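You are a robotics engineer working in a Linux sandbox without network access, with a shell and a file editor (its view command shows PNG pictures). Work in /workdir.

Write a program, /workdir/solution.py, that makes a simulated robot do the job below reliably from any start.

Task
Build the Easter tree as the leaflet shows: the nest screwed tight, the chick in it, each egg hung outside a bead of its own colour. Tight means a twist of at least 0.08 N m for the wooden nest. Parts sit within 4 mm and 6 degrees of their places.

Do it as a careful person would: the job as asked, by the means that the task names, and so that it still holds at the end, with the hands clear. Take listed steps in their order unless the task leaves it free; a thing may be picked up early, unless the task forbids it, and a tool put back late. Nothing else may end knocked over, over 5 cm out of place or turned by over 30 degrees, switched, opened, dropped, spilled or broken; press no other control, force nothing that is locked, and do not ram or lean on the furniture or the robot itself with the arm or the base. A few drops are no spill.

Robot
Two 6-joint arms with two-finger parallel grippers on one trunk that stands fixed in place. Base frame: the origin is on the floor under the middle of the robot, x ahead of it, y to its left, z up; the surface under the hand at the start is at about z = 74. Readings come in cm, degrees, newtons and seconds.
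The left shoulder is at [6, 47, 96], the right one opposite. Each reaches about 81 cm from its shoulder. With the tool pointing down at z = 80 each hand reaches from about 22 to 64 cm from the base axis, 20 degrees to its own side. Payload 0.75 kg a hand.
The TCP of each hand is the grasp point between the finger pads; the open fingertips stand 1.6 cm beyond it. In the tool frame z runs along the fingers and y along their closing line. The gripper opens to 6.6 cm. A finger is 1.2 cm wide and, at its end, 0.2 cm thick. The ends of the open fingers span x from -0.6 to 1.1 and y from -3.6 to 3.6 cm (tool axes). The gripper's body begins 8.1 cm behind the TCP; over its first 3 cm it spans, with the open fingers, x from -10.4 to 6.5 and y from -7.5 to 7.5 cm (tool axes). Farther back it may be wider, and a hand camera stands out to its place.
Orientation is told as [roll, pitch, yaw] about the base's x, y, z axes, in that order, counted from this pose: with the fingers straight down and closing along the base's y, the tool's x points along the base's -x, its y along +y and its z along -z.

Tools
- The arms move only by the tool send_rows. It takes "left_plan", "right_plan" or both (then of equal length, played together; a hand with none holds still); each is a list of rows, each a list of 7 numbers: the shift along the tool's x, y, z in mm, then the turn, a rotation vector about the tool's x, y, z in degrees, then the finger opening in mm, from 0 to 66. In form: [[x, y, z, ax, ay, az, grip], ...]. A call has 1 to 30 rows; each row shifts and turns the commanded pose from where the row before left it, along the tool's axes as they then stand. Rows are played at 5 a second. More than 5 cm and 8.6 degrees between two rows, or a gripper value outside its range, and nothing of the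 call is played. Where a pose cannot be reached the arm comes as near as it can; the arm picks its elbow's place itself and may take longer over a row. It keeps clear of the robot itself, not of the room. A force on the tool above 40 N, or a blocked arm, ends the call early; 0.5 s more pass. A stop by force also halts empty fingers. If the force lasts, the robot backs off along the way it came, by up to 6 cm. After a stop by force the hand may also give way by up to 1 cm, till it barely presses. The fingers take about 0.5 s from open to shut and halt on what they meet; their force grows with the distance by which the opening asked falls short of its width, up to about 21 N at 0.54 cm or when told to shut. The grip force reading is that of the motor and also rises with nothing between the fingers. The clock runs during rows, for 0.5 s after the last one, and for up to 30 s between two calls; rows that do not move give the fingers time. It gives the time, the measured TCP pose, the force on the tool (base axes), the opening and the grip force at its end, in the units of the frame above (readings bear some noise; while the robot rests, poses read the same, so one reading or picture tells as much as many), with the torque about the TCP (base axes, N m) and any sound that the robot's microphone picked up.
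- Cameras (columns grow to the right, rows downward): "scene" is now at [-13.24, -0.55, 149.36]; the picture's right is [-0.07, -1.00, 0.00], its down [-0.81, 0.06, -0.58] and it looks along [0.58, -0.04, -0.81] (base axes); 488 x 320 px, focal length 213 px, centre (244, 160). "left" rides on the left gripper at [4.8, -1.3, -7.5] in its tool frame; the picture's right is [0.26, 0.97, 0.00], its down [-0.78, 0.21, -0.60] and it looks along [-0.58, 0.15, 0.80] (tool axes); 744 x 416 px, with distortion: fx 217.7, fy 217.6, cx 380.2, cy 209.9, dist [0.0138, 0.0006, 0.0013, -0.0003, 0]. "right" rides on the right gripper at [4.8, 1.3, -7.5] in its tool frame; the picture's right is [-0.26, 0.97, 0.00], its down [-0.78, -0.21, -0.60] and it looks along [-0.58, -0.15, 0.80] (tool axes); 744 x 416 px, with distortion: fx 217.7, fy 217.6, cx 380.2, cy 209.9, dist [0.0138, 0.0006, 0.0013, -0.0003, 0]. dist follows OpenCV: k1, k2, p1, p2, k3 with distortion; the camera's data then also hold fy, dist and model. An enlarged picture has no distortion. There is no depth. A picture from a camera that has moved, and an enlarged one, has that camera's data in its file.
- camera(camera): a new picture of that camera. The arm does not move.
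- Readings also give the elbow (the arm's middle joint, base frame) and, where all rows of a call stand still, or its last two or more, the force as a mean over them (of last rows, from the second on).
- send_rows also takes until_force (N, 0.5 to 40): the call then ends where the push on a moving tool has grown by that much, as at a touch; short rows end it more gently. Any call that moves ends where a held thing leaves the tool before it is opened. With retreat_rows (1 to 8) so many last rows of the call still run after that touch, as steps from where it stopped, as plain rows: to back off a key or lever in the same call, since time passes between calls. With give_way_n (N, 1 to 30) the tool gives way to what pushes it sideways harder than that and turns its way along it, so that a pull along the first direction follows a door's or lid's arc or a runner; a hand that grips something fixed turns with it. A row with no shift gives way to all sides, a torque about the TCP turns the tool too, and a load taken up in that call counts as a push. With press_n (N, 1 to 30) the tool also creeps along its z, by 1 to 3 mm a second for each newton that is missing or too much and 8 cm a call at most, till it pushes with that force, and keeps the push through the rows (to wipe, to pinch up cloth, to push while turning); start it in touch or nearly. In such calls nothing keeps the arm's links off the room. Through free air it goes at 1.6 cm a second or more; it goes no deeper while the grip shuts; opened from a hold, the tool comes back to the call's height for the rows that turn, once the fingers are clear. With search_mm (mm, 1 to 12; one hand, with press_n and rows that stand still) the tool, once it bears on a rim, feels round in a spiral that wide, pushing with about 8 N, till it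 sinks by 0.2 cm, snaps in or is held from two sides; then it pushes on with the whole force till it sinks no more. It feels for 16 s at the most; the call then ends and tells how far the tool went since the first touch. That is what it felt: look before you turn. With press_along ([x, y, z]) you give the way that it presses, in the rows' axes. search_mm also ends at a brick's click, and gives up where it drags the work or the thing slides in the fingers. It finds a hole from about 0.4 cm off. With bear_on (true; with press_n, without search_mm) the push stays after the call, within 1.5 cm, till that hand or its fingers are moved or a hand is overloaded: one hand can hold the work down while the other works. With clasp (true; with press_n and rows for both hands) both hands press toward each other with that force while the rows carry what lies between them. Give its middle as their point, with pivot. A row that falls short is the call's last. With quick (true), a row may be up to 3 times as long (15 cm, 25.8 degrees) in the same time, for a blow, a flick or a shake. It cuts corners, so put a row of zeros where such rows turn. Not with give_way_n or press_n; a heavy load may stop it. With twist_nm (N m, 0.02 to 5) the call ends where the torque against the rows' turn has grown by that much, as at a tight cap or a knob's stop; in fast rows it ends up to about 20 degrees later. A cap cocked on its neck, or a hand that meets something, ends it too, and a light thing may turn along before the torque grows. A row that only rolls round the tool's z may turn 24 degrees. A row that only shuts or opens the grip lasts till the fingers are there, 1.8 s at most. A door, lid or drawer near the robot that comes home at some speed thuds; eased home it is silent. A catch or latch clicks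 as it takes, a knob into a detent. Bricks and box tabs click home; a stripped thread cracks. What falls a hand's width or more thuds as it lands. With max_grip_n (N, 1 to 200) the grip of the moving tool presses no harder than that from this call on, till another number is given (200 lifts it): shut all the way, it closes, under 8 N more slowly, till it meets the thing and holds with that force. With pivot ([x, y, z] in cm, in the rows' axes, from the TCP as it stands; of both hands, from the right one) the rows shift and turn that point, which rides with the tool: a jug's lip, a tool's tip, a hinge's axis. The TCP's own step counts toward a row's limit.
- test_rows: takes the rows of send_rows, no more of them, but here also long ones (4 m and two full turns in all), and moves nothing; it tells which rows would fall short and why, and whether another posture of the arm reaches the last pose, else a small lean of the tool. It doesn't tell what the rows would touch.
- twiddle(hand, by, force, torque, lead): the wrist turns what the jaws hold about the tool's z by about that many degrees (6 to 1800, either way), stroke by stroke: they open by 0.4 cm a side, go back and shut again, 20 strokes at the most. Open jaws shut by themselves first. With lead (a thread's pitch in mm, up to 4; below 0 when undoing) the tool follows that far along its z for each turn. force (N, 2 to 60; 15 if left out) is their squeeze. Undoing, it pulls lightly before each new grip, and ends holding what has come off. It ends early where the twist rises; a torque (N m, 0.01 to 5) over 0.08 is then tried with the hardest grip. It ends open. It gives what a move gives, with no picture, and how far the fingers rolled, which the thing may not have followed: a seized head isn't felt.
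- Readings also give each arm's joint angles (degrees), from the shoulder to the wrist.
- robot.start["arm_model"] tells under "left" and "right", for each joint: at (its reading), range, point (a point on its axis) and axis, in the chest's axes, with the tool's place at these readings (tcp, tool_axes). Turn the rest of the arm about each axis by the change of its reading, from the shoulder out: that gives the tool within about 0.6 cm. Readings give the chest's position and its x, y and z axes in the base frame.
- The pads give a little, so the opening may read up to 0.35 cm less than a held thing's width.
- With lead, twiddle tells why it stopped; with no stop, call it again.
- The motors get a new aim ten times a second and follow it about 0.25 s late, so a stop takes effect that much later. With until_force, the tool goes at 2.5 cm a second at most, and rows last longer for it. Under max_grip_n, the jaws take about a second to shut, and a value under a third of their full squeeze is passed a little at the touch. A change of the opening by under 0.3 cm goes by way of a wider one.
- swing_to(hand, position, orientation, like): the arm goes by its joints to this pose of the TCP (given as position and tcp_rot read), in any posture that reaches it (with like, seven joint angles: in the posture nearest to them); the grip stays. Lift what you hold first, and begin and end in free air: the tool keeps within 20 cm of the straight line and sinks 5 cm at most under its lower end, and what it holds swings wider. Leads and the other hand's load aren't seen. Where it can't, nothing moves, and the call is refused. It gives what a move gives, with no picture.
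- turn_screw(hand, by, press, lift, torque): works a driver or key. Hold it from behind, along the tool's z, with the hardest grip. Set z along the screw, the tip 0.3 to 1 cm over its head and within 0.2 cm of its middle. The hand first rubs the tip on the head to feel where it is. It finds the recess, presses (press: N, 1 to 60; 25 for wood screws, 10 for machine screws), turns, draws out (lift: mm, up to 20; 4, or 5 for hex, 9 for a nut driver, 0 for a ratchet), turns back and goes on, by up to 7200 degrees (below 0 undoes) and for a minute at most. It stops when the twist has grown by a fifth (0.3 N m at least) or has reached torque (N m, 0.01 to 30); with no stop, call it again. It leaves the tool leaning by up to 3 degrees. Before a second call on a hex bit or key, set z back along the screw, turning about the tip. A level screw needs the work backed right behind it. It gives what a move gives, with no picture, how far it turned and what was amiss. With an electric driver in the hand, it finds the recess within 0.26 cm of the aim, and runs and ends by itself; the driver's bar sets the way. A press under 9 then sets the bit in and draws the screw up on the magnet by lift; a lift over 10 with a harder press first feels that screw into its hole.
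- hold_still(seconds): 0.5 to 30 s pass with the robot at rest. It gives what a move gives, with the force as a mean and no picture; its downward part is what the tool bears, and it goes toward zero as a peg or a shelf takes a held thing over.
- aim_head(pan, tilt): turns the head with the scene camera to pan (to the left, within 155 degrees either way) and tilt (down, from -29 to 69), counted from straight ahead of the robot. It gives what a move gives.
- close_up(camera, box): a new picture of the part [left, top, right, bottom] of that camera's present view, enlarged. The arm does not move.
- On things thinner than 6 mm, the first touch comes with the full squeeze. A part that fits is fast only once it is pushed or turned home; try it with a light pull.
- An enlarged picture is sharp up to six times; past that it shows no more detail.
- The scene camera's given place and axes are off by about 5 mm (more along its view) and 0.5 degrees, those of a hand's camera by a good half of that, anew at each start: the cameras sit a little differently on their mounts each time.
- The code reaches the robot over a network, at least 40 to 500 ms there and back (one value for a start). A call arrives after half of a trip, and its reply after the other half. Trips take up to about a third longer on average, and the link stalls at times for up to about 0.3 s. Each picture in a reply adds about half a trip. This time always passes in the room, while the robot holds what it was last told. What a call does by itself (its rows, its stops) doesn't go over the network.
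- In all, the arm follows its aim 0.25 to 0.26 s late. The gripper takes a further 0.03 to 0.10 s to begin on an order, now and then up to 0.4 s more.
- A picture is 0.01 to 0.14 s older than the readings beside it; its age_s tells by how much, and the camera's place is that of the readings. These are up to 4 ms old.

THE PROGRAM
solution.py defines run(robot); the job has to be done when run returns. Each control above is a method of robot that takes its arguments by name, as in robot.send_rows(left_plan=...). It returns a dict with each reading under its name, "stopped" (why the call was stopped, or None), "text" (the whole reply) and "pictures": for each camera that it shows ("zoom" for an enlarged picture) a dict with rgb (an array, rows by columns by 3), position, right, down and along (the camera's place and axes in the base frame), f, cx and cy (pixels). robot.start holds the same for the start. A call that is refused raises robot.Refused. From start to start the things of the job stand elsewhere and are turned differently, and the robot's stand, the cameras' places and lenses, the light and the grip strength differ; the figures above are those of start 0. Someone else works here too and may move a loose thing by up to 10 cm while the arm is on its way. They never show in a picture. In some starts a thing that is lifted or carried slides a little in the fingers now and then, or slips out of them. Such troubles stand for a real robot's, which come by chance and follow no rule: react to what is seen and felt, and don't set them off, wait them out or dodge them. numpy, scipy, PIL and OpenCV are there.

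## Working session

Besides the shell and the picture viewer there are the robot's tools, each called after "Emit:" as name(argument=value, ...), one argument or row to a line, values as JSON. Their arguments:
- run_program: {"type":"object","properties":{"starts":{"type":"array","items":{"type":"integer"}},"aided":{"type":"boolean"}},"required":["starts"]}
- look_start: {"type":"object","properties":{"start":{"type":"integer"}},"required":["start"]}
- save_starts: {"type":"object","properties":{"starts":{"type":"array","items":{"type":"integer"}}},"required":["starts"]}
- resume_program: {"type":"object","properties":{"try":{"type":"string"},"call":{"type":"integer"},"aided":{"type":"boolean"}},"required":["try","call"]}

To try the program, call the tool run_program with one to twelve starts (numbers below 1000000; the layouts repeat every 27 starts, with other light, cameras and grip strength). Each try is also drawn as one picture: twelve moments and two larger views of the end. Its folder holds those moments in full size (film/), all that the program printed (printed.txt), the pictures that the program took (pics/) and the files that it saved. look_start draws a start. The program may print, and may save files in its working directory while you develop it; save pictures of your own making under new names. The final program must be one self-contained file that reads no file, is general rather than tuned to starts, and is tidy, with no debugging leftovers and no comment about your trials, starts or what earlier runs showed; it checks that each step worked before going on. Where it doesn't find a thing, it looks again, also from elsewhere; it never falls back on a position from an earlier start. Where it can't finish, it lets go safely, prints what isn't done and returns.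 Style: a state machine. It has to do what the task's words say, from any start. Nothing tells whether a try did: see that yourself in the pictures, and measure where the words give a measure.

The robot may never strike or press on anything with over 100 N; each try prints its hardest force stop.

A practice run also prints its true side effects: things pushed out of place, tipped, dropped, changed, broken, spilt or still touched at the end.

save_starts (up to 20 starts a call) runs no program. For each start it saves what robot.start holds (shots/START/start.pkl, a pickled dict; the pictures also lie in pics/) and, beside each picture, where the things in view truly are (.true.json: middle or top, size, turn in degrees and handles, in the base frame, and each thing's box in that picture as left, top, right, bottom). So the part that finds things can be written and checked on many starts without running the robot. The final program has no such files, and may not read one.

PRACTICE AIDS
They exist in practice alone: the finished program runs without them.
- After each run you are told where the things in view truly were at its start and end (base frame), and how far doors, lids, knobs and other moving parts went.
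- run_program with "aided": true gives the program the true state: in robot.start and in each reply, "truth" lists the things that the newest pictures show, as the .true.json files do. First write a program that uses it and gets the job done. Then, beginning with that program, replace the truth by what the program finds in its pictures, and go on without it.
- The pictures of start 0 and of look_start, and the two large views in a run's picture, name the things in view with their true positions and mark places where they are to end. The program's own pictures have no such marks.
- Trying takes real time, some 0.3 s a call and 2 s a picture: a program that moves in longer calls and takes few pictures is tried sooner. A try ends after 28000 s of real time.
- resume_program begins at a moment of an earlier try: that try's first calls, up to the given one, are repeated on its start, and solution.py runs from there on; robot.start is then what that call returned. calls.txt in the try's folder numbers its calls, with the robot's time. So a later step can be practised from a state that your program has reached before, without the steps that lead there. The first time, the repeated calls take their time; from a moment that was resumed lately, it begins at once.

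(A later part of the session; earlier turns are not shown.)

View /workdir/runs/036_start134/film.png

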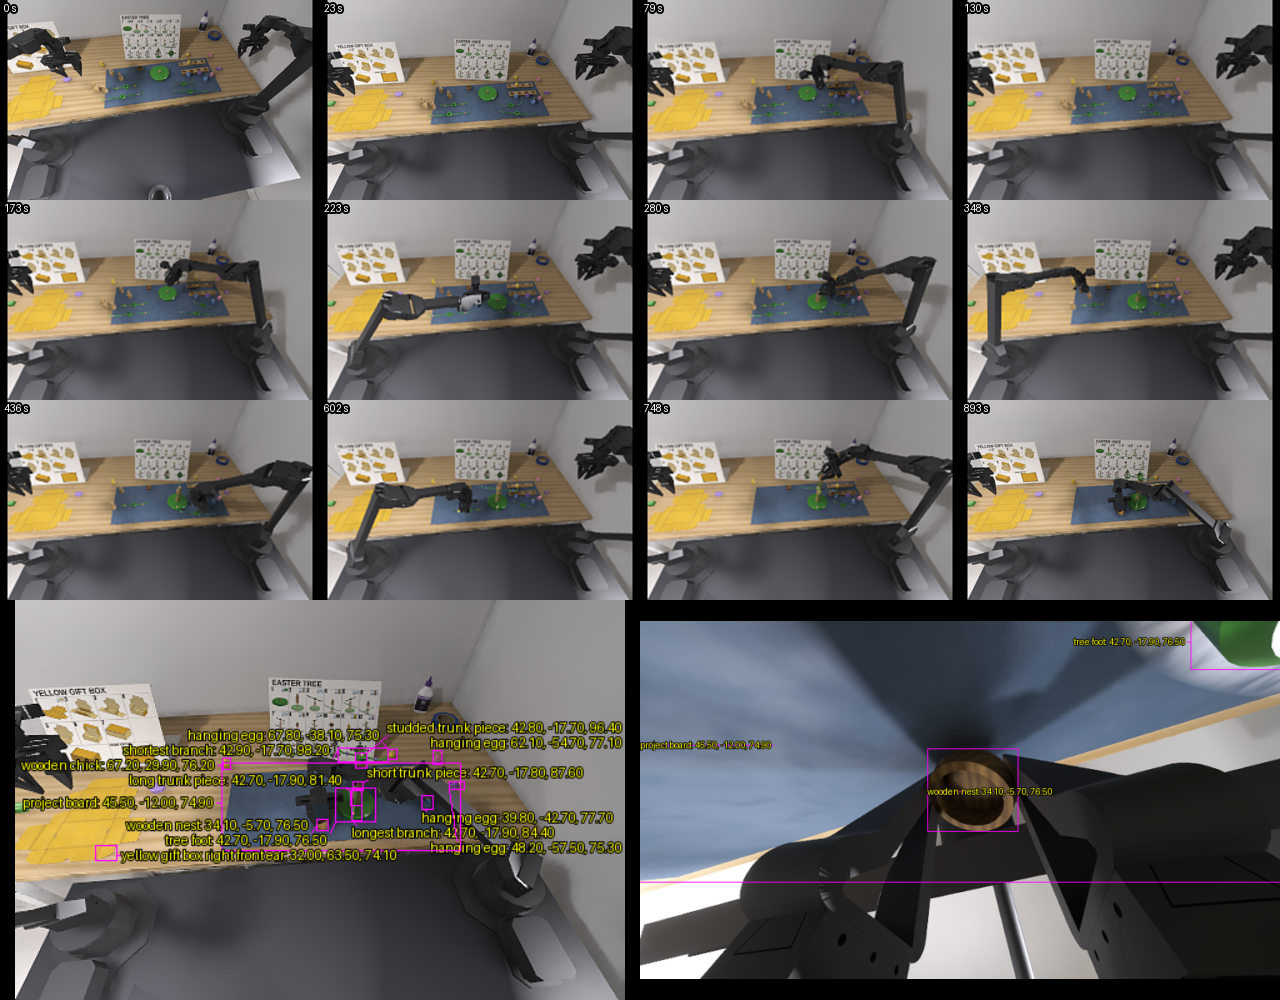

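```bash
cd /workdir && wc -l src/* && cat src/70_job.py
```

```text
   127 src/00_head.py
   233 src/10_shapes.py
   148 src/15_parts.py
   299 src/20_vision.py
   260 src/30_arm.py
   201 src/40_desk.py
   217 src/50_plan.py
   103 src/60_tree.py
   163 src/65_scene.py
   658 src/70_job.py
  2409 total
# ---------------------------------------------------------------- the job

TIGHT, WRIST_FRICTION, STROKE = 0.08, 0.035, 150
TREE_HEIGHT, PATIENCE = 27.2, 24


class Job:
    """The state machine: each state is a method that returns the next one."""

    def __init__(self, robot):
        self.robot = robot
        self.arms = self.right, self.left = Arm(robot, "right"), Arm(robot, "left")
        self.scene = self.tree = None
        self.arm, self.part, self.grasp, self.station = self.right, None, None, None
        self.held = None  # the part's pose in the tool frame
        self.origin = None  # where the part was taken from
        self.efforts = self.setbacks = self.strokes = 0
        self.bearing = 0.0

    def step(self, state):
        try:
            return state()
        except (Setback, self.robot.Refused) as trouble:
            print("Setback:", trouble)
            self.efforts, self.setbacks = self.efforts + 1, self.setbacks + 1
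            return self.recover if self.efforts < PATIENCE + 4 else self.finish

    def prepare(self):
        for arm in self.arms:
            arm.follow([arm.rest], 4)
            arm.calibrate_camera()
        self.scene = Scene(self.robot)
        self.tree = self.scene.tree
        return self.survey

    def survey(self):
        for arm in self.arms:
            self.park(arm)
        self.scene.survey()
        if any(arm.sights < 3 for arm in self.arms):
            return self.calibrate
        return self.choose if self.tree.to_do else self.finish

    def calibrate(self):
        """Each arm looks at the mat from several sides to learn its errors."""
        obstacles = self.scene.obstacles()
        for arm in self.arms:
            middle = apply(self.scene.desk.pose, (0, -14 if arm is self.right else 22, 0))
            bearing = heading(middle - arm.shoulder) + 3 * self.setbacks
            for swing, reach, height, skew, pitch in ((0, 40, 24, 0, 0), (-18, 46, 17, 40, 30), (10, 50, 24, -45, 45),
                                                      (8, 48, 15, 50, -10), (-5, 55, 17, 45, 55), (0, 36, 16, -50, 0)):
                point = np.r_[(arm.shoulder + reach * level(bearing + swing))[:2], MAT_TOP + height]
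                q = arm.joints_for(Grasp(point, 0, bearing + swing + skew + 90, -pitch, 0).tool)
                if arm.room(q) > 0 and obstacles.arm_gap(arm, q[None], arm.opening)[0] > 2.4:
                    self.travel(arm, q)
                    self.scene.orient(arm, 1 + 12 / (1 + arm.sights) ** 2)
            if arm.sights < 3:
                raise Setback(f"the {arm.side} camera does not show the mat")
        return self.choose

    def recover(self):
        """After a setback: puts down what is still in the fingers, then looks at everything anew."""
        arm, part = self.arm, self.part
        if self.scene is None:
            return self.prepare
        if self.held is not None and self.on_thread():
            part.pose, self.strokes = arm.tool @ self.held, self.strokes + 1
            self.let_go()
        if self.held is not None and arm.width > 0.5:
            part.pose = arm.tool @ self.held
            self.back_out()
            self.weigh_up()
            self.station = self.cheapest(self.scene.spots(part)) or Station(self.origin)
            self.go(arm, self.station.way[0] @ inv(self.held))
            return self.set_down
        if self.held is not None:
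            arm.grip(self.grasp.opening)
            self.held = None
            part.lose()
        return self.survey

    def back_out(self):
        """Takes a held part out of the tree the way it went in."""
        if norm(self.miss()[:3]) < norm(offset(self.station.pose, self.station.way[0])[:3]) - 0.5:
            self.arm.glide(*(pose @ inv(self.held) for pose in self.station.way[::-1]), pace=0.4, touching=True)

    def finish(self):
        with contextlib.suppress(Setback, self.robot.Refused):
            if self.held is not None:
                drop = apply(self.arm.tool @ self.held, self.part.shape.skin)[:, 2].min() - MAT_TOP
                self.arm.follow(self.arm.line(self.arm.tool, raised(self.arm.tool, -drop)), 0.4,
                                touching=True, until_force=10)
                self.let_go()
            for arm in self.arms if self.scene else ():
                self.park(arm)
        to_do = self.tree.to_do if self.tree else LEAFLET_STEPS
        print("Not done: " + ", ".join(kind.name for kind in to_do) if to_do else "The Easter tree is built.")

    # ------------------------------------------------ moving through the air

    def travel(self, arm, q):
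        self.park(self.left if arm is self.right else self.right)
        if self.held is None:
            way = self.scene.obstacles().route(arm, q)
        else:
            balls = self.part.kind.balls
            way = self.scene.obstacles(self.part).route(arm, q, np.c_[apply(self.held, balls[:, :3]), balls[:, 3]])
        arm.follow(way, 3.5)
        arm.slack = np.eye(4)

    def go(self, arm, tool):
        self.travel(arm, arm.joints_for(arm.slack @ tool))

    def park(self, arm):
        if np.abs(arm.q - arm.rest).max() > 5:
            arm.follow(self.scene.obstacles().route(arm, arm.rest), 4)
            arm.slack = np.eye(4)

    # ------------------------------------------------ choosing the next move

    def choose(self):
        self.efforts += 1
        if self.efforts > PATIENCE:
            return self.finish
        if len(self.tree.parts) == 1 and self.site_cost(self.tree.base.pose) > 1.0:
            return self.choose_site
        if (self.part in self.scene.missing() and self.station.anchor in self.tree.parts
                and self.scene.shows(Part(self.part.kind, self.station.pose))):
            self.part.pose = self.station.pose
            return self.return_to_nest if self.part.kind is BOWL else self.tick_off
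        if self.strokes and self.part.pose is not None and norm(self.miss()[:3]) < 1.5:
            return self.return_to_nest
        self.strokes = 0
        return self.clear_below

    def clear_below(self):
        """Moves away the loose parts that the next one, once on the tree, would keep the hands from."""
        scene, kind, foot = self.scene, self.tree.to_do[0], self.tree.base.pose
        places = [Thing(kind.shape, goal.pose) for goal in self.tree.stations(self.liking)[::3]]
        later = Obstacles(scene.desk, self.tree.parts + places)
        crown = [Thing(BASE, shift(*way) @ foot) for way in 9 * level(np.arange(0, 360, 45))]
        for part in scene.lying_about():
            if part.kind is not kind and norm(part.heart - foot[:3, 3]) < 18:
                here = Station(part.pose)
                here.reckon(self.arms, part.kind.grasps, scene.desk)
                here.check(self.arms, part.kind.grasps, later)
                if here.costs.min() > 4 and self.adopt(part, self.move_for(part, scene.spots(part, crown))):
                    return self.approach
        return self.choose_part

    def choose_part(self):
        scene, kind = self.scene, self.tree.to_do[0]
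        parts = sorted(scene.lying_about(kind), key=lambda part: (
            min(norm(part.heart - self.tree.base.heart), 19), part is not self.part, part.heart[1]))
        for part in parts:
            if self.adopt(part, self.move_for(part, self.goals_for(part))):
                return self.approach
        return self.make_room if parts else self.search

    def goals_for(self, part, ignored=()):
        """The places on the tree that a part gets to without touching a loose one."""
        loose = Obstacles(self.scene.desk, [other for other in self.scene.lying_about() if other not in (part, *ignored)])
        return [goal for goal in self.tree.stations(self.liking)
                if loose.gap(np.array([*goal.way, goal.pose]), part.kind.balls).min() > 0.7]

    def liking(self, arm, grasp, tool):
        """What a grasp costs at the tree, where both cameras should see the joint."""
        kind = self.tree.to_do[0]
        if arm is not self.right:
            return np.inf
        if kind is BOWL:
            return 0 if norm(grasp.tool[:2, 3]) < 0.25 and tilt_of(tool) > 174 else np.inf
        hiding = max(0.0, 1 - angle_between(tool[:3, 2], tool[:3, 3] - self.scene.head.pose[:3, 3]) / 45)
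        if isinstance(kind, Egg):
            return 0.5 * hiding
        lean = np.degrees(np.arcsin(-tool[2, 0]))
        return 1.5 * hiding + abs(lean - (45 if isinstance(kind, Trunk) else 20)) / 40

    def move_for(self, part, goals, ignored=(), grasps=None):
        """The first move that takes a part toward a goal. A grasp at hand is liked; after setbacks others get a turn."""
        random = np.random.default_rng(self.setbacks)

        def liking(arm, _, tool):
            return min(norm(tool[:3, :3] - arm.tool[:3, :3]).sum() + norm(tool[:3, 3] - arm.tool[:3, 3]) / 30,
                       0.8) + 0.25 * min(self.setbacks, 4) * random.random()

        def by_way_of(spots):
            return next_move(self.arms, grasps or part.kind.grasps, Station(part.pose, liking=liking), spots, goals,
                             self.scene.obstacles(part, *ignored))

        if grasps or part.kind is FOOT:
            return by_way_of([])
        return by_way_of(self.scene.spots(part)) or by_way_of(self.scene.spots(part, cramped=True))

    def adopt(self, part, move):
        if move:
            self.part, (self.arm, self.grasp, self.station) = part, move
        return bool(move)

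    def make_room(self):
        """Finds the loose parts that keep the hand from the next one or from its place, and moves one away."""
        scene, kind = self.scene, self.tree.to_do[0]
        for part in scene.lying_about(kind):
            ends = np.array([part.heart] + [goal.pose[:3, 3] for goal in self.tree.stations(self.liking)])
            blocking = sorted((other for other in scene.lying_about() if other is not part),
                              key=lambda other: norm(ends - other.heart).min())[:6]
            if self.move_for(part, self.goals_for(part, blocking), blocking):
< truncated lines 257-381 >
        arm.glide(raised(arm.tool, self.scene.obstacles(part).headroom(part)), pace=1.2)
        return self.carry

    def slide(self):
        """Draws the base over the mat by its peg."""
        arm, base = self.arm, self.tree.base
        hold = inv(base.pose) @ arm.tool
        for _ in range(2):
            arm.glide(self.station.pose @ hold, pace=0.7, wait=2, touching=True)
        base.pose = arm.tool @ inv(hold)
        self.tree.straighten()
        self.let_go()
        return self.survey

    def let_go(self):
        arm = self.arm
        arm.relax()
        arm.grip(self.grasp.opening)
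        self.held = None
        arm.glide(arm.tool @ shift(0, 0, -BACK_OFF), pace=1.5)

    def weigh_up(self):
        """Finds how the part sits in the fingers; tells whether it shows there."""
        arm, part, point = self.arm, self.part, shift(*self.grasp.point)
        if arm.width < 0.5:
            raise Setback(f"the {part.kind.name} has slipped out")
        points = apply(self.held, part.shape.skin)
        view = arm.picture(apply(arm.tool, points[norm(points) < 9]), 1.0)
        before, best = self.held @ point, 0.3
        for doubt, swing in ((1, 0), (2, 0), (2, 25), (2, -25), (2, 55), (2, -55)):
            def held(x):
                return nudged(nudged(before, (0, 0, 0, 0, swing, 0)), x) @ inv(point)

            fit = Fit.best(lambda x: [(view, part.shape, inv(arm.mount) @ held(x))],
                           doubt * np.array([0.3, 0.06, 0.3, 4, 8, 4]), 0.4, 0.6)
            if fit.support > best + abs(swing) / 500 and fit.count > 25:
                self.held, best = held(fit.x), fit.support
            if best > 0.55:
                break
        part.pose = arm.tool @ self.held
        return best > 0.35

    def slip(self, since):
        """How far the part has slid and turned in the fingers since it sat in another way."""
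        point = shift(*self.grasp.point)
        return norm(offset(since @ point, self.held @ point).reshape(2, 3))

    def cheapest(self, stations):
        """The best of some stations for the part as it sits in the fingers, if the arm gets to any."""
        grasp, obstacles = copy.copy(self.grasp), self.scene.obstacles(self.part)
        grasp.tool = inv(self.held)
        for station in stations:
            station.reckon([self.arm], [grasp], self.scene.desk)
            station.check([self.arm], [grasp], obstacles)
        return min((station for station in stations if np.isfinite(station.costs[0, 0])),
                   key=lambda station: station.costs[0, 0], default=None)

    def carry(self):
        """Takes the part to the start of its way in; if it has slid in the fingers, to a station that suits."""
        arm = self.arm
        for _ in range(4):
            self.weigh_up()
            if any(self.slip(inv(self.grasp.tool)) > (0.45, 7)):
                goals = [self.station] if self.station.action == "set_down" else self.goals_for(self.part)
                self.station = (self.cheapest(goals) or self.cheapest(self.scene.spots(self.part))
                                or Station(self.origin))
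            way = offset(self.part.pose, self.station.way[0])
            if norm(way[:3]) < 1.2 and norm(way[3:]) < 8:
                return getattr(self, self.station.action)
            self.go(arm, self.station.way[0] @ inv(self.held))
        raise Setback(f"the {self.part.kind.name} does not keep still in the fingers")

    def set_down(self):
        arm = self.arm
        self.part.pose = arm.tool @ self.held
        self.scene.orient(arm)
        arm.glide(self.over_station(1.2))
        self.weigh_up()
        arm.glide(self.over_station(0.6), self.over_station(-0.25), pace=0.3, wait=1, touching=True)
        if self.miss()[2] > 0.6 or norm(self.miss()[3:5]) > 5:
            raise Setback(f"the {self.part.kind.name} does not get down onto the mat")
        self.part.pose = self.station.pose
        self.let_go()
        return self.survey

    # ------------------------------------------------ joining

    def gauge(self, doubt=1.0):
        """Finds with both cameras how the part, held or let go, stands to the tree; tells how well it shows."""
        arm, part, tree = self.arm, self.part, self.tree
        tool, point, marks = arm.tool, shift(*self.grasp.point), tree.landmarks()
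        if self.held is not None:
            part.pose = tool @ self.held
        held, things = inv(tool) @ part.pose, (part, tree.base, *marks)
        points = np.vstack([apply(thing.pose, thing.shape.skin) for thing in things])
        near = points[np.minimum(norm(points - apply(self.station.pose, part.kind.heart)), norm(points - part.heart)) < 5.5]
        hand = arm.picture(near, 0.7)
        head = close_up(self.robot, "scene", self.scene.head, near).behind(arm.body(), 4)
        sights = [(k, view.behind([other for other in (part, *tree.parts) if other.heart[2] > thing.heart[2]]), thing)
                  for k, view in enumerate((hand, head)) for thing in things]

        def poses(x):
            found = tree.swayed(x[12:], marks)
            found[arm] = nudged(tool, x[:6])
            found[part] = found[arm] @ nudged(held @ point, x[6:12]) @ inv(point)
            return found

        def scene(x):
            found = poses(x)
            cameras = inv(found[arm] @ arm.mount), inv(head.pose)
            return [(view, thing.shape, cameras[k] @ found[thing]) for k, view, thing in sights]

        spread = [0.2, 0.2, 0.2, 0.4, 0.4, 0.4, 0.12, 0.06, 0.12, 2, 3, 2, 0.15, 0.15, 1.0, 0.6, 0.6]
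        fit = Fit.best(scene, doubt * np.array(spread + [0.08, 0.08, 2] * len(marks)), 0.5 * doubt, 0.6)
        found = poses(fit.x)
        arm.pin(found[arm])
        tree.place(found)
        part.pose = found[part]
        if self.held is not None:
            self.held = inv(arm.tool) @ part.pose
        return max(share for share, (_, _, thing) in zip(fit.shares, sights) if thing is part)

    def watch(self, doubt=1.0):
        """Gauges the held part, and gives up if it has left the fingers or slid far in them."""
        before = self.held
        if self.arm.width < 0.5 or self.gauge(doubt) < 0.45:
            if not self.weigh_up() or any(self.slip(before) > (0.8, 12)):
                raise Setback(f"the {self.part.kind.name} has slid in the fingers")
            self.gauge(doubt)

    def miss(self):
        """The nudge from the part's station to where the part is."""
        return offset(self.station.pose, self.part.pose if self.held is None else self.arm.tool @ self.held)

    def over_station(self, height, aside=(0, 0, 0)):
        """The tool's pose that has the held part so high above its station."""
        return raised(slid(self.station.pose, aside), height) @ inv(self.held)

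    def seat(self):
        """Leads the part's hole onto the peg; where it lands on the peg, lifts it and aims anew."""
        arm, mouth = self.arm, self.tree.mouth()
        self.watch()
        for attempt in range(14):
            aside = 0.04 * max(attempt - 2, 0) ** 0.5 * level(137.5 * attempt)
            arm.glide(self.over_station(mouth + 0.5, aside), pace=0.6, wait=1, touching=True)
            self.watch(0.5)
            arm.settle(self.over_station(mouth + 0.15, aside), self.held[:3, 3], 0.07)
            log('   before', self.miss())
            arm.glide(self.over_station(mouth - 0.7, aside), pace=0.2, wait=1, touching=True)
            self.watch(0.7)
            log('   attempt', attempt, self.miss())
            if self.miss()[2] < mouth - 0.4:
                return self.push_home
        raise Setback(f"the {self.part.kind.name} does not go onto the peg")

    def push_home(self):
        for _ in range(6):
            self.arm.glide(self.over_station(max(self.miss()[2] - 1.3, -0.3)), pace=0.3, wait=1, touching=True)
            self.watch(0.7)
            log('   push', self.miss(), self.arm.force)
            if self.miss()[2] < 0.17:
                break
        self.let_go()
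        return self.inspect

    def screw(self):
        """Sets the nest on the stud with the wrist wound back."""
        arm = self.arm
        arm.roll(-STROKE)
        self.held = self.held @ turn(0, 0, -self.miss()[5])
        self.scene.look_at_tree(arm)
        self.bearing = heading(self.tree.branches[0].pose[:3, 0])
        self.watch()
        for _ in range(10):
            arm.glide(self.over_station(1.3), pace=0.6, wait=1, touching=True)
            self.watch(0.5)
            arm.settle(self.over_station(0.95), self.held[:3, 3], 0.07)
            arm.glide(self.over_station(0.4), pace=0.2, wait=1, touching=True)
            self.watch(0.7)
            log('   attempt', self.miss(), self.held[:2, 3], 180 - tilt_of(self.held))
            if self.on_thread():
                self.strokes = 1
                return self.wind if tilt_of(self.held) > 177 and norm(self.held[:2, 3]) < 0.2 else self.regrip
        raise Setback("the nest does not go onto the stud")

    def on_thread(self):
        """Whether the nest has caught the stud, so that lifting it would pull the stack apart."""
        return self.station.action == "screw" and norm(self.miss()[:2]) < 0.3 and self.miss()[2] < 0.77

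    def return_to_nest(self):
        """Gets the open fingers round the nest again when it is already on its thread."""
        arm = self.arm
        arm.opening = self.grasp.opening
        self.go(arm, self.station.pose @ self.grasp.tool @ shift(0, 0, -4))
        self.find_nest_on_stud()
        arm.glide(self.station.pose @ self.grasp.tool)
        return self.regrip

    def find_nest_on_stud(self):
        height = np.clip(self.miss()[2], 0, 0.7)
        self.scene.look_at_tree(self.arm)
        for doubt in (1.0, 2.0):
            self.part.pose = raised(self.station.pose, height)
            if self.gauge(doubt) > 0.45:
                return
        raise Setback("the nest has come off the stud")

    def wind(self):
        """One stroke of the wrist and, unless the twist has risen, a new grip."""
        arm = self.arm
        self.strokes += 1
        if self.strokes > 25:
            raise Setback("the nest does not go down its thread")
        arm.grip(0, 10)
        if arm.roll(STROKE, 6, twist_nm=0.06)["stopped"] and arm.width > 3.8:
            return self.tighten
        log('   idle', round(arm.twist, 3), arm.width)
        return self.regrip

    def regrip(self):
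        arm = self.arm
        arm.grip(self.grasp.opening)
        self.held = None
        arm.roll(-STROKE)
        self.find_nest_on_stud()
        log('   regrip', self.miss(), apply(inv(arm.tool), self.part.pose[:3, 3]))
        arm.settle(frame(apply(self.part.pose, self.grasp.tool[:3, 3]), -UP, arm.tool[:3, 1]), within=0.1)
        arm.relax()
        return self.wind

    def tighten(self):
        """Turns on in small steps till the twist is well above the one asked for."""
        arm = self.arm
        arm.grip(0)
        while arm.q[5] < STROKE + 15:
            before = arm.twist
            arm.roll(arm.aim[5] + 2, 1)
            log('   twist', arm.q[5], arm.twist, arm.aim[5] - arm.q[5])
            if (before + arm.twist) / 2 > WRIST_FRICTION + 1.7 * TIGHT:
                return self.untwist
        return self.regrip

    def untwist(self):
        """Tightening has taken up the play of all the pegs; turns the stack back to the middle of it."""
        arm, top = self.arm, self.tree.branches[-1]
        for most in (10, 7, 4):
            self.scene.look_at_tree(arm)
            twisted = wrap(self.bearing - heading(top.pose[:3, 0]), 90)
            log('   twisted', twisted, arm.twist, [wrap(heading(p.pose[:3, 0]), 90).round(1).item() for p in self.tree.branches])
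            if twisted < 1.5 or arm.twist < -WRIST_FRICTION - TIGHT / 2:
                break
            arm.roll(arm.q[5] - min(twisted, most), 1)
        self.let_go()
        return self.inspect

    def nestle(self):
        """Lowers the chick into the nest."""
        arm = self.arm
        self.watch()
        for _ in range(6):
            arm.glide(self.over_station(1.4), pace=0.6, wait=1, touching=True)
            self.watch(0.7)
            arm.settle(self.over_station(0.7), self.held[:3, 3], 0.08)
            arm.glide(self.over_station(-0.15), pace=0.2, wait=1, touching=True)
            self.watch(0.7)
            log('   attempt', self.miss())
            if norm(self.miss()[:3]) < 0.25:
                break
        self.let_go()
        return self.inspect

    def hang(self):
        """Leads the egg's ring over the tip of the branch and down to the bead."""
        arm, station, ring = self.arm, self.station, RING_HEIGHT * UP
        self.watch()
        for k in range(len(station.way)):
            for _ in range(4):
                arm.settle(station.way[k] @ inv(self.held), apply(self.held, ring), 0.15)
                self.watch(0.7)
                log('   way', apply(self.part.pose, ring) - apply(station.way[k], ring), offset(station.way[k], self.part.pose)[3:])
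                if norm(apply(self.part.pose, ring) - apply(station.way[k], ring)) < 0.35:
                    break
            else:
                raise Setback(f"the {self.part.kind.name} does not go onto its branch")
        arm.glide(self.over_station(0), self.over_station(-0.45), pace=0.4, wait=1, touching=True)
        self.watch(0.7)
        log('   hung', self.miss())
        self.let_go()
        self.part.pose = self.tree.hanging(self.part)
        self.station = Station(self.part.pose, anchor=station.anchor)
        return self.inspect

    def inspect(self):
        """Checks that the part has stayed in its place without the fingers."""
        part = self.part
        as_left = inv(self.station.pose) @ part.pose
        for doubt, guess in ((1.0, as_left), (1.0, np.eye(4)), (2.0, np.eye(4)), (2.5, as_left)):
            self.tree.straighten()
            part.pose = self.station.pose @ guess
            seen, miss = self.gauge(doubt), self.miss()
            log('   inspect', round(seen, 2), miss)
            if isinstance(part.kind, Egg):
                branch = self.station.anchor
                placed = abs(apply(inv(branch.pose) @ part.pose, RING_HEIGHT * UP)[0]) > branch.kind.half - BEAD
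            else:
                placed = norm(miss[:3]) < 0.35 and tilt_of(part.pose) < 5
            if placed and seen > 0.35:
                return self.tick_off
            self.robot.hold_still(seconds=2)
        if isinstance(part.kind, Egg):
            part.lose()
        raise Setback(f"the {part.kind.name} does not sit in its place")

    def tick_off(self):
        self.scene.loose.remove(self.part)
        self.tree.parts.append(self.part)
        self.tree.straighten()
        self.efforts = self.setbacks = self.strokes = 0
        return self.choose if self.tree.to_do else self.survey


def run(robot):
    job = Job(robot)
    state = job.prepare
    while state:
        state = job.step(state)
```

```bash
cd /workdir && sed -n 195,335p src/70_job.py
```

```text
    def adopt(self, part, move):
        if move:
            self.part, (self.arm, self.grasp, self.station) = part, move
        return bool(move)

    def make_room(self):
        """Finds the loose parts that keep the hand from the next one or from its place, and moves one away."""
        scene, kind = self.scene, self.tree.to_do[0]
        for part in scene.lying_about(kind):
            ends = np.array([part.heart] + [goal.pose[:3, 3] for goal in self.tree.stations(self.liking)])
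            blocking = sorted((other for other in scene.lying_about() if other is not part),
                              key=lambda other: norm(ends - other.heart).min())[:6]
            if self.move_for(part, self.goals_for(part, blocking), blocking):
                for other in blocking[::-1]:
                    fewer = [one for one in blocking if one is not other]
                    if self.move_for(part, self.goals_for(part, fewer), fewer):
                        blocking = fewer
                for other in blocking:
                    shun = [Thing(BASE, shift(*point)) for point in (other.heart, *thinned(ends, 3))]
                    if self.adopt(other, self.move_for(other, scene.spots(other, shun))):
                        return self.approach
        return self.shuffle

    def shuffle(self):
        """Where no proper grasp gets at the next part, a pinch may take it to a handier spot."""
        for part in self.scene.lying_about(self.tree.to_do[0]):
            spots = [spot for spot in self.scene.spots(part, [Thing(BASE, shift(*part.heart))])
                     if abs(tilt_of(spot.pose) - tilt_of(part.pose)) < 60]
            if self.adopt(part, self.move_for(part, spots, grasps=part.pinches())):
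                return self.approach
            part.lose()
        return self.search

    def search(self):
        """Looks for the next part with the hands' cameras, from above the mat and round it."""
        scene, kind = self.scene, self.tree.to_do[0]
        places = apply(scene.desk.pose, grid((-12, 2, 16), np.arange(-48, 49, 16), [0]))
        likely = [part.last_seen for part in scene.missing() if part.kind is kind and part.last_seen is not None]
        for place in places[np.argsort(cKDTree(likely or [self.tree.base.heart]).query(places)[0])]:
            arm = self.right if place[1] < 0 else self.left
            q = self.lookout(arm, place + np.random.default_rng(self.efforts).uniform(-3, 3, 3))
            if q is not None:
                self.travel(arm, q)
                arm.grip(6.6)
                scene.orient(arm)
                view = panorama(self.robot, arm.camera(), place + grid((-14, 14), (-14, 14), [0]), arm.side, 420)
                scene.doubt(kind, lambda spot: norm(spot - place) < 11)
                scene.desk.find(view.behind(arm.fingers(), 5), scene.missing(), scene.known(),
                                lambda spots: norm(spots - place) < 17)
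                if scene.lying_about(kind):
                    return self.choose
        scene.doubt(kind)
        scene.desk.mirages.clear()
        raise Setback(f"the {kind.name} is nowhere in view")

    def lookout(self, arm, place):
        """Joint angles at which a hand's camera looks down on a place, as steeply as the arm can."""
        bearing, obstacles = heading(place - arm.shoulder), self.scene.obstacles()
        for slant, swing, away in itertools.product((0, 15, 30, 45), (0, -30, 30, -60, 60), (30, 36)):
            along = apply(turn(*-slant * level(bearing + swing + 90)), -UP)
            tools = [frame(place - away * along, along, level(down)) @ inv(arm.mount) for down in range(5, 360, 30)]
            q = arm.joints_for(np.array(tools))
            q = q[(arm.room(q) > 3) & (obstacles.arm_gap(arm, q, 6.6) > 2.4)]
            if len(q):
                return q[norm(q - arm.q).argmin()]
        return None

    def site_cost(self, pose):
        """How unhandy a place of the base is: the right hand has to stand upright over the nest
        and get at every branch, which it does best if none points straight away from it or ends at the leaflet."""
        above = frame(pose[:3, 3] + (TREE_HEIGHT + BACK_OFF) * UP, -UP, (0, 1, 0))
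        skew = abs(wrap(heading(pose[:3, 0]) - heading(pose[:3, 3] - self.right.shoulder), 180))
        gap = -apply(inv(self.scene.desk.leaflet.pose) @ pose, grid((-16.5, 16.5), [0], [6]))[:, 0].max()
        return (max(0, 45 - self.right.joints_for(above)[2]) ** 2 / 50 + (skew - 51) ** 2 / 70
                + max(0, 6 - gap) ** 2 / 4)

    def choose_site(self):
        """Finds a handy place for the base, where the tree will not bar the right arm's way to the left one."""
        scene, base, desk = self.scene, self.tree.base, self.scene.desk
        if self.site_cost(base.pose @ turn(0, 0, 90)) <= 1.0:
            base.pose = base.pose @ turn(0, 0, 90)
            return self.choose
        others = scene.lying_about()
        skins = [cKDTree(apply(part.pose, part.shape.skin)[:, :2]) for part in others]
        sites = []
        for step in grid(np.arange(-16, 8), np.arange(-16, 10), [0]):
            pose = min((shift(*step) @ base.pose @ turn(0, 0, yaw) for yaw in range(-45, 135, 5)),
                       key=lambda T: self.site_cost(T) + abs(wrap(heading(T[:3, 0]) - heading(base.pose[:3, 0]), 90)) / 100)
            track = np.linspace(base.pose[:3, 3], pose[:3, 3], 6)[1:]
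            if self.site_cost(pose) < 0.6 and desk.beside_racks(track).min() > 8 and desk.beyond_mat(track).max() < -7.5:
                blocking = [part for part, skin in zip(others, skins) if skin.query(track[:, :2])[0].min() < 7.8]
                barring = max(0, heading(pose[:3, 3] - self.right.shoulder) - 41) ** 2 / 10
                sites.append((self.site_cost(pose) + barring + norm(step) / 8 + 2 * len(blocking), pose, track, blocking))
        for _, pose, track, blocking in sorted(sites, key=lambda site: site[0])[:12]:
            shun = [Thing(BASE, shift(*point)) for point in track]
            if any(self.adopt(part, self.move_for(part, scene.spots(part, shun))) for part in blocking):
                return self.approach
            way = offset(base.pose, pose)
            site = Station(slid(base.pose, (*way[:2], wrap(way[5], 90))), action="slide")
            if not blocking and self.adopt(base, self.move_for(base, [site])):
                return self.approach
        raise Setback("there is no way to draw the base near")

    # ------------------------------------------------ picking up and putting down

    def approach(self):
        arm, part, grasp = self.arm, self.part, self.grasp
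        arm.opening = grasp.opening
        self.go(arm, part.pose @ grasp.tool @ shift(0, 0, -BACK_OFF))
        self.scene.orient(arm, covers=[part])
        seen = self.scene.locate(arm, part, grasp.point, 0.7, thorough=True)
        if seen.support < 0.4:
            if part is not self.tree.base:
                self.scene.desk.mirages.append(copy.copy(part))
                self.scene.doubt(part.kind, lambda spot: norm(spot - self.tree.base.heart) > 20)
                part.lose()
            raise Setback(f"the {part.kind.name} is not where it was seen")
        change = offset(part.pose @ grasp.tool, seen.pose @ grasp.tool)
        part.pose = seen.pose
        return self.take if norm(change[:3]) < 0.8 and norm(change[3:]) < 9 else self.choose

    def take(self):
        arm, part, grasp = self.arm, self.part, self.grasp
        arm.glide(part.pose @ grasp.tool @ shift(0, 0, -5), part.pose @ grasp.tool @ shift(0, 0, -2.5), wait=1)
        seen = self.scene.locate(arm, part, grasp.point, 0.4)
        if seen.support < 0.3:
            arm.glide(arm.tool @ shift(0, 0, -4))
            raise Setback(f"the {part.kind.name} has moved")
        part.pose = self.origin = seen.pose
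        arm.settle(part.pose @ grasp.tool, within=0.15)
        arm.grip(0)
        if abs(arm.width + 0.1 - grasp.width) > (0.45 if grasp.firm else 1.5):
            self.let_go()
            raise Setback(f"the fingers missed the {part.kind.name}")
        if part is self.tree.base:
            return self.slide
        self.held = inv(arm.tool) @ part.pose
        self.held[1, 3] -= apply(self.held, grasp.point)[1]
        arm.glide(raised(arm.tool, self.scene.obstacles(part).headroom(part)), pace=1.2)
        return self.carry
```

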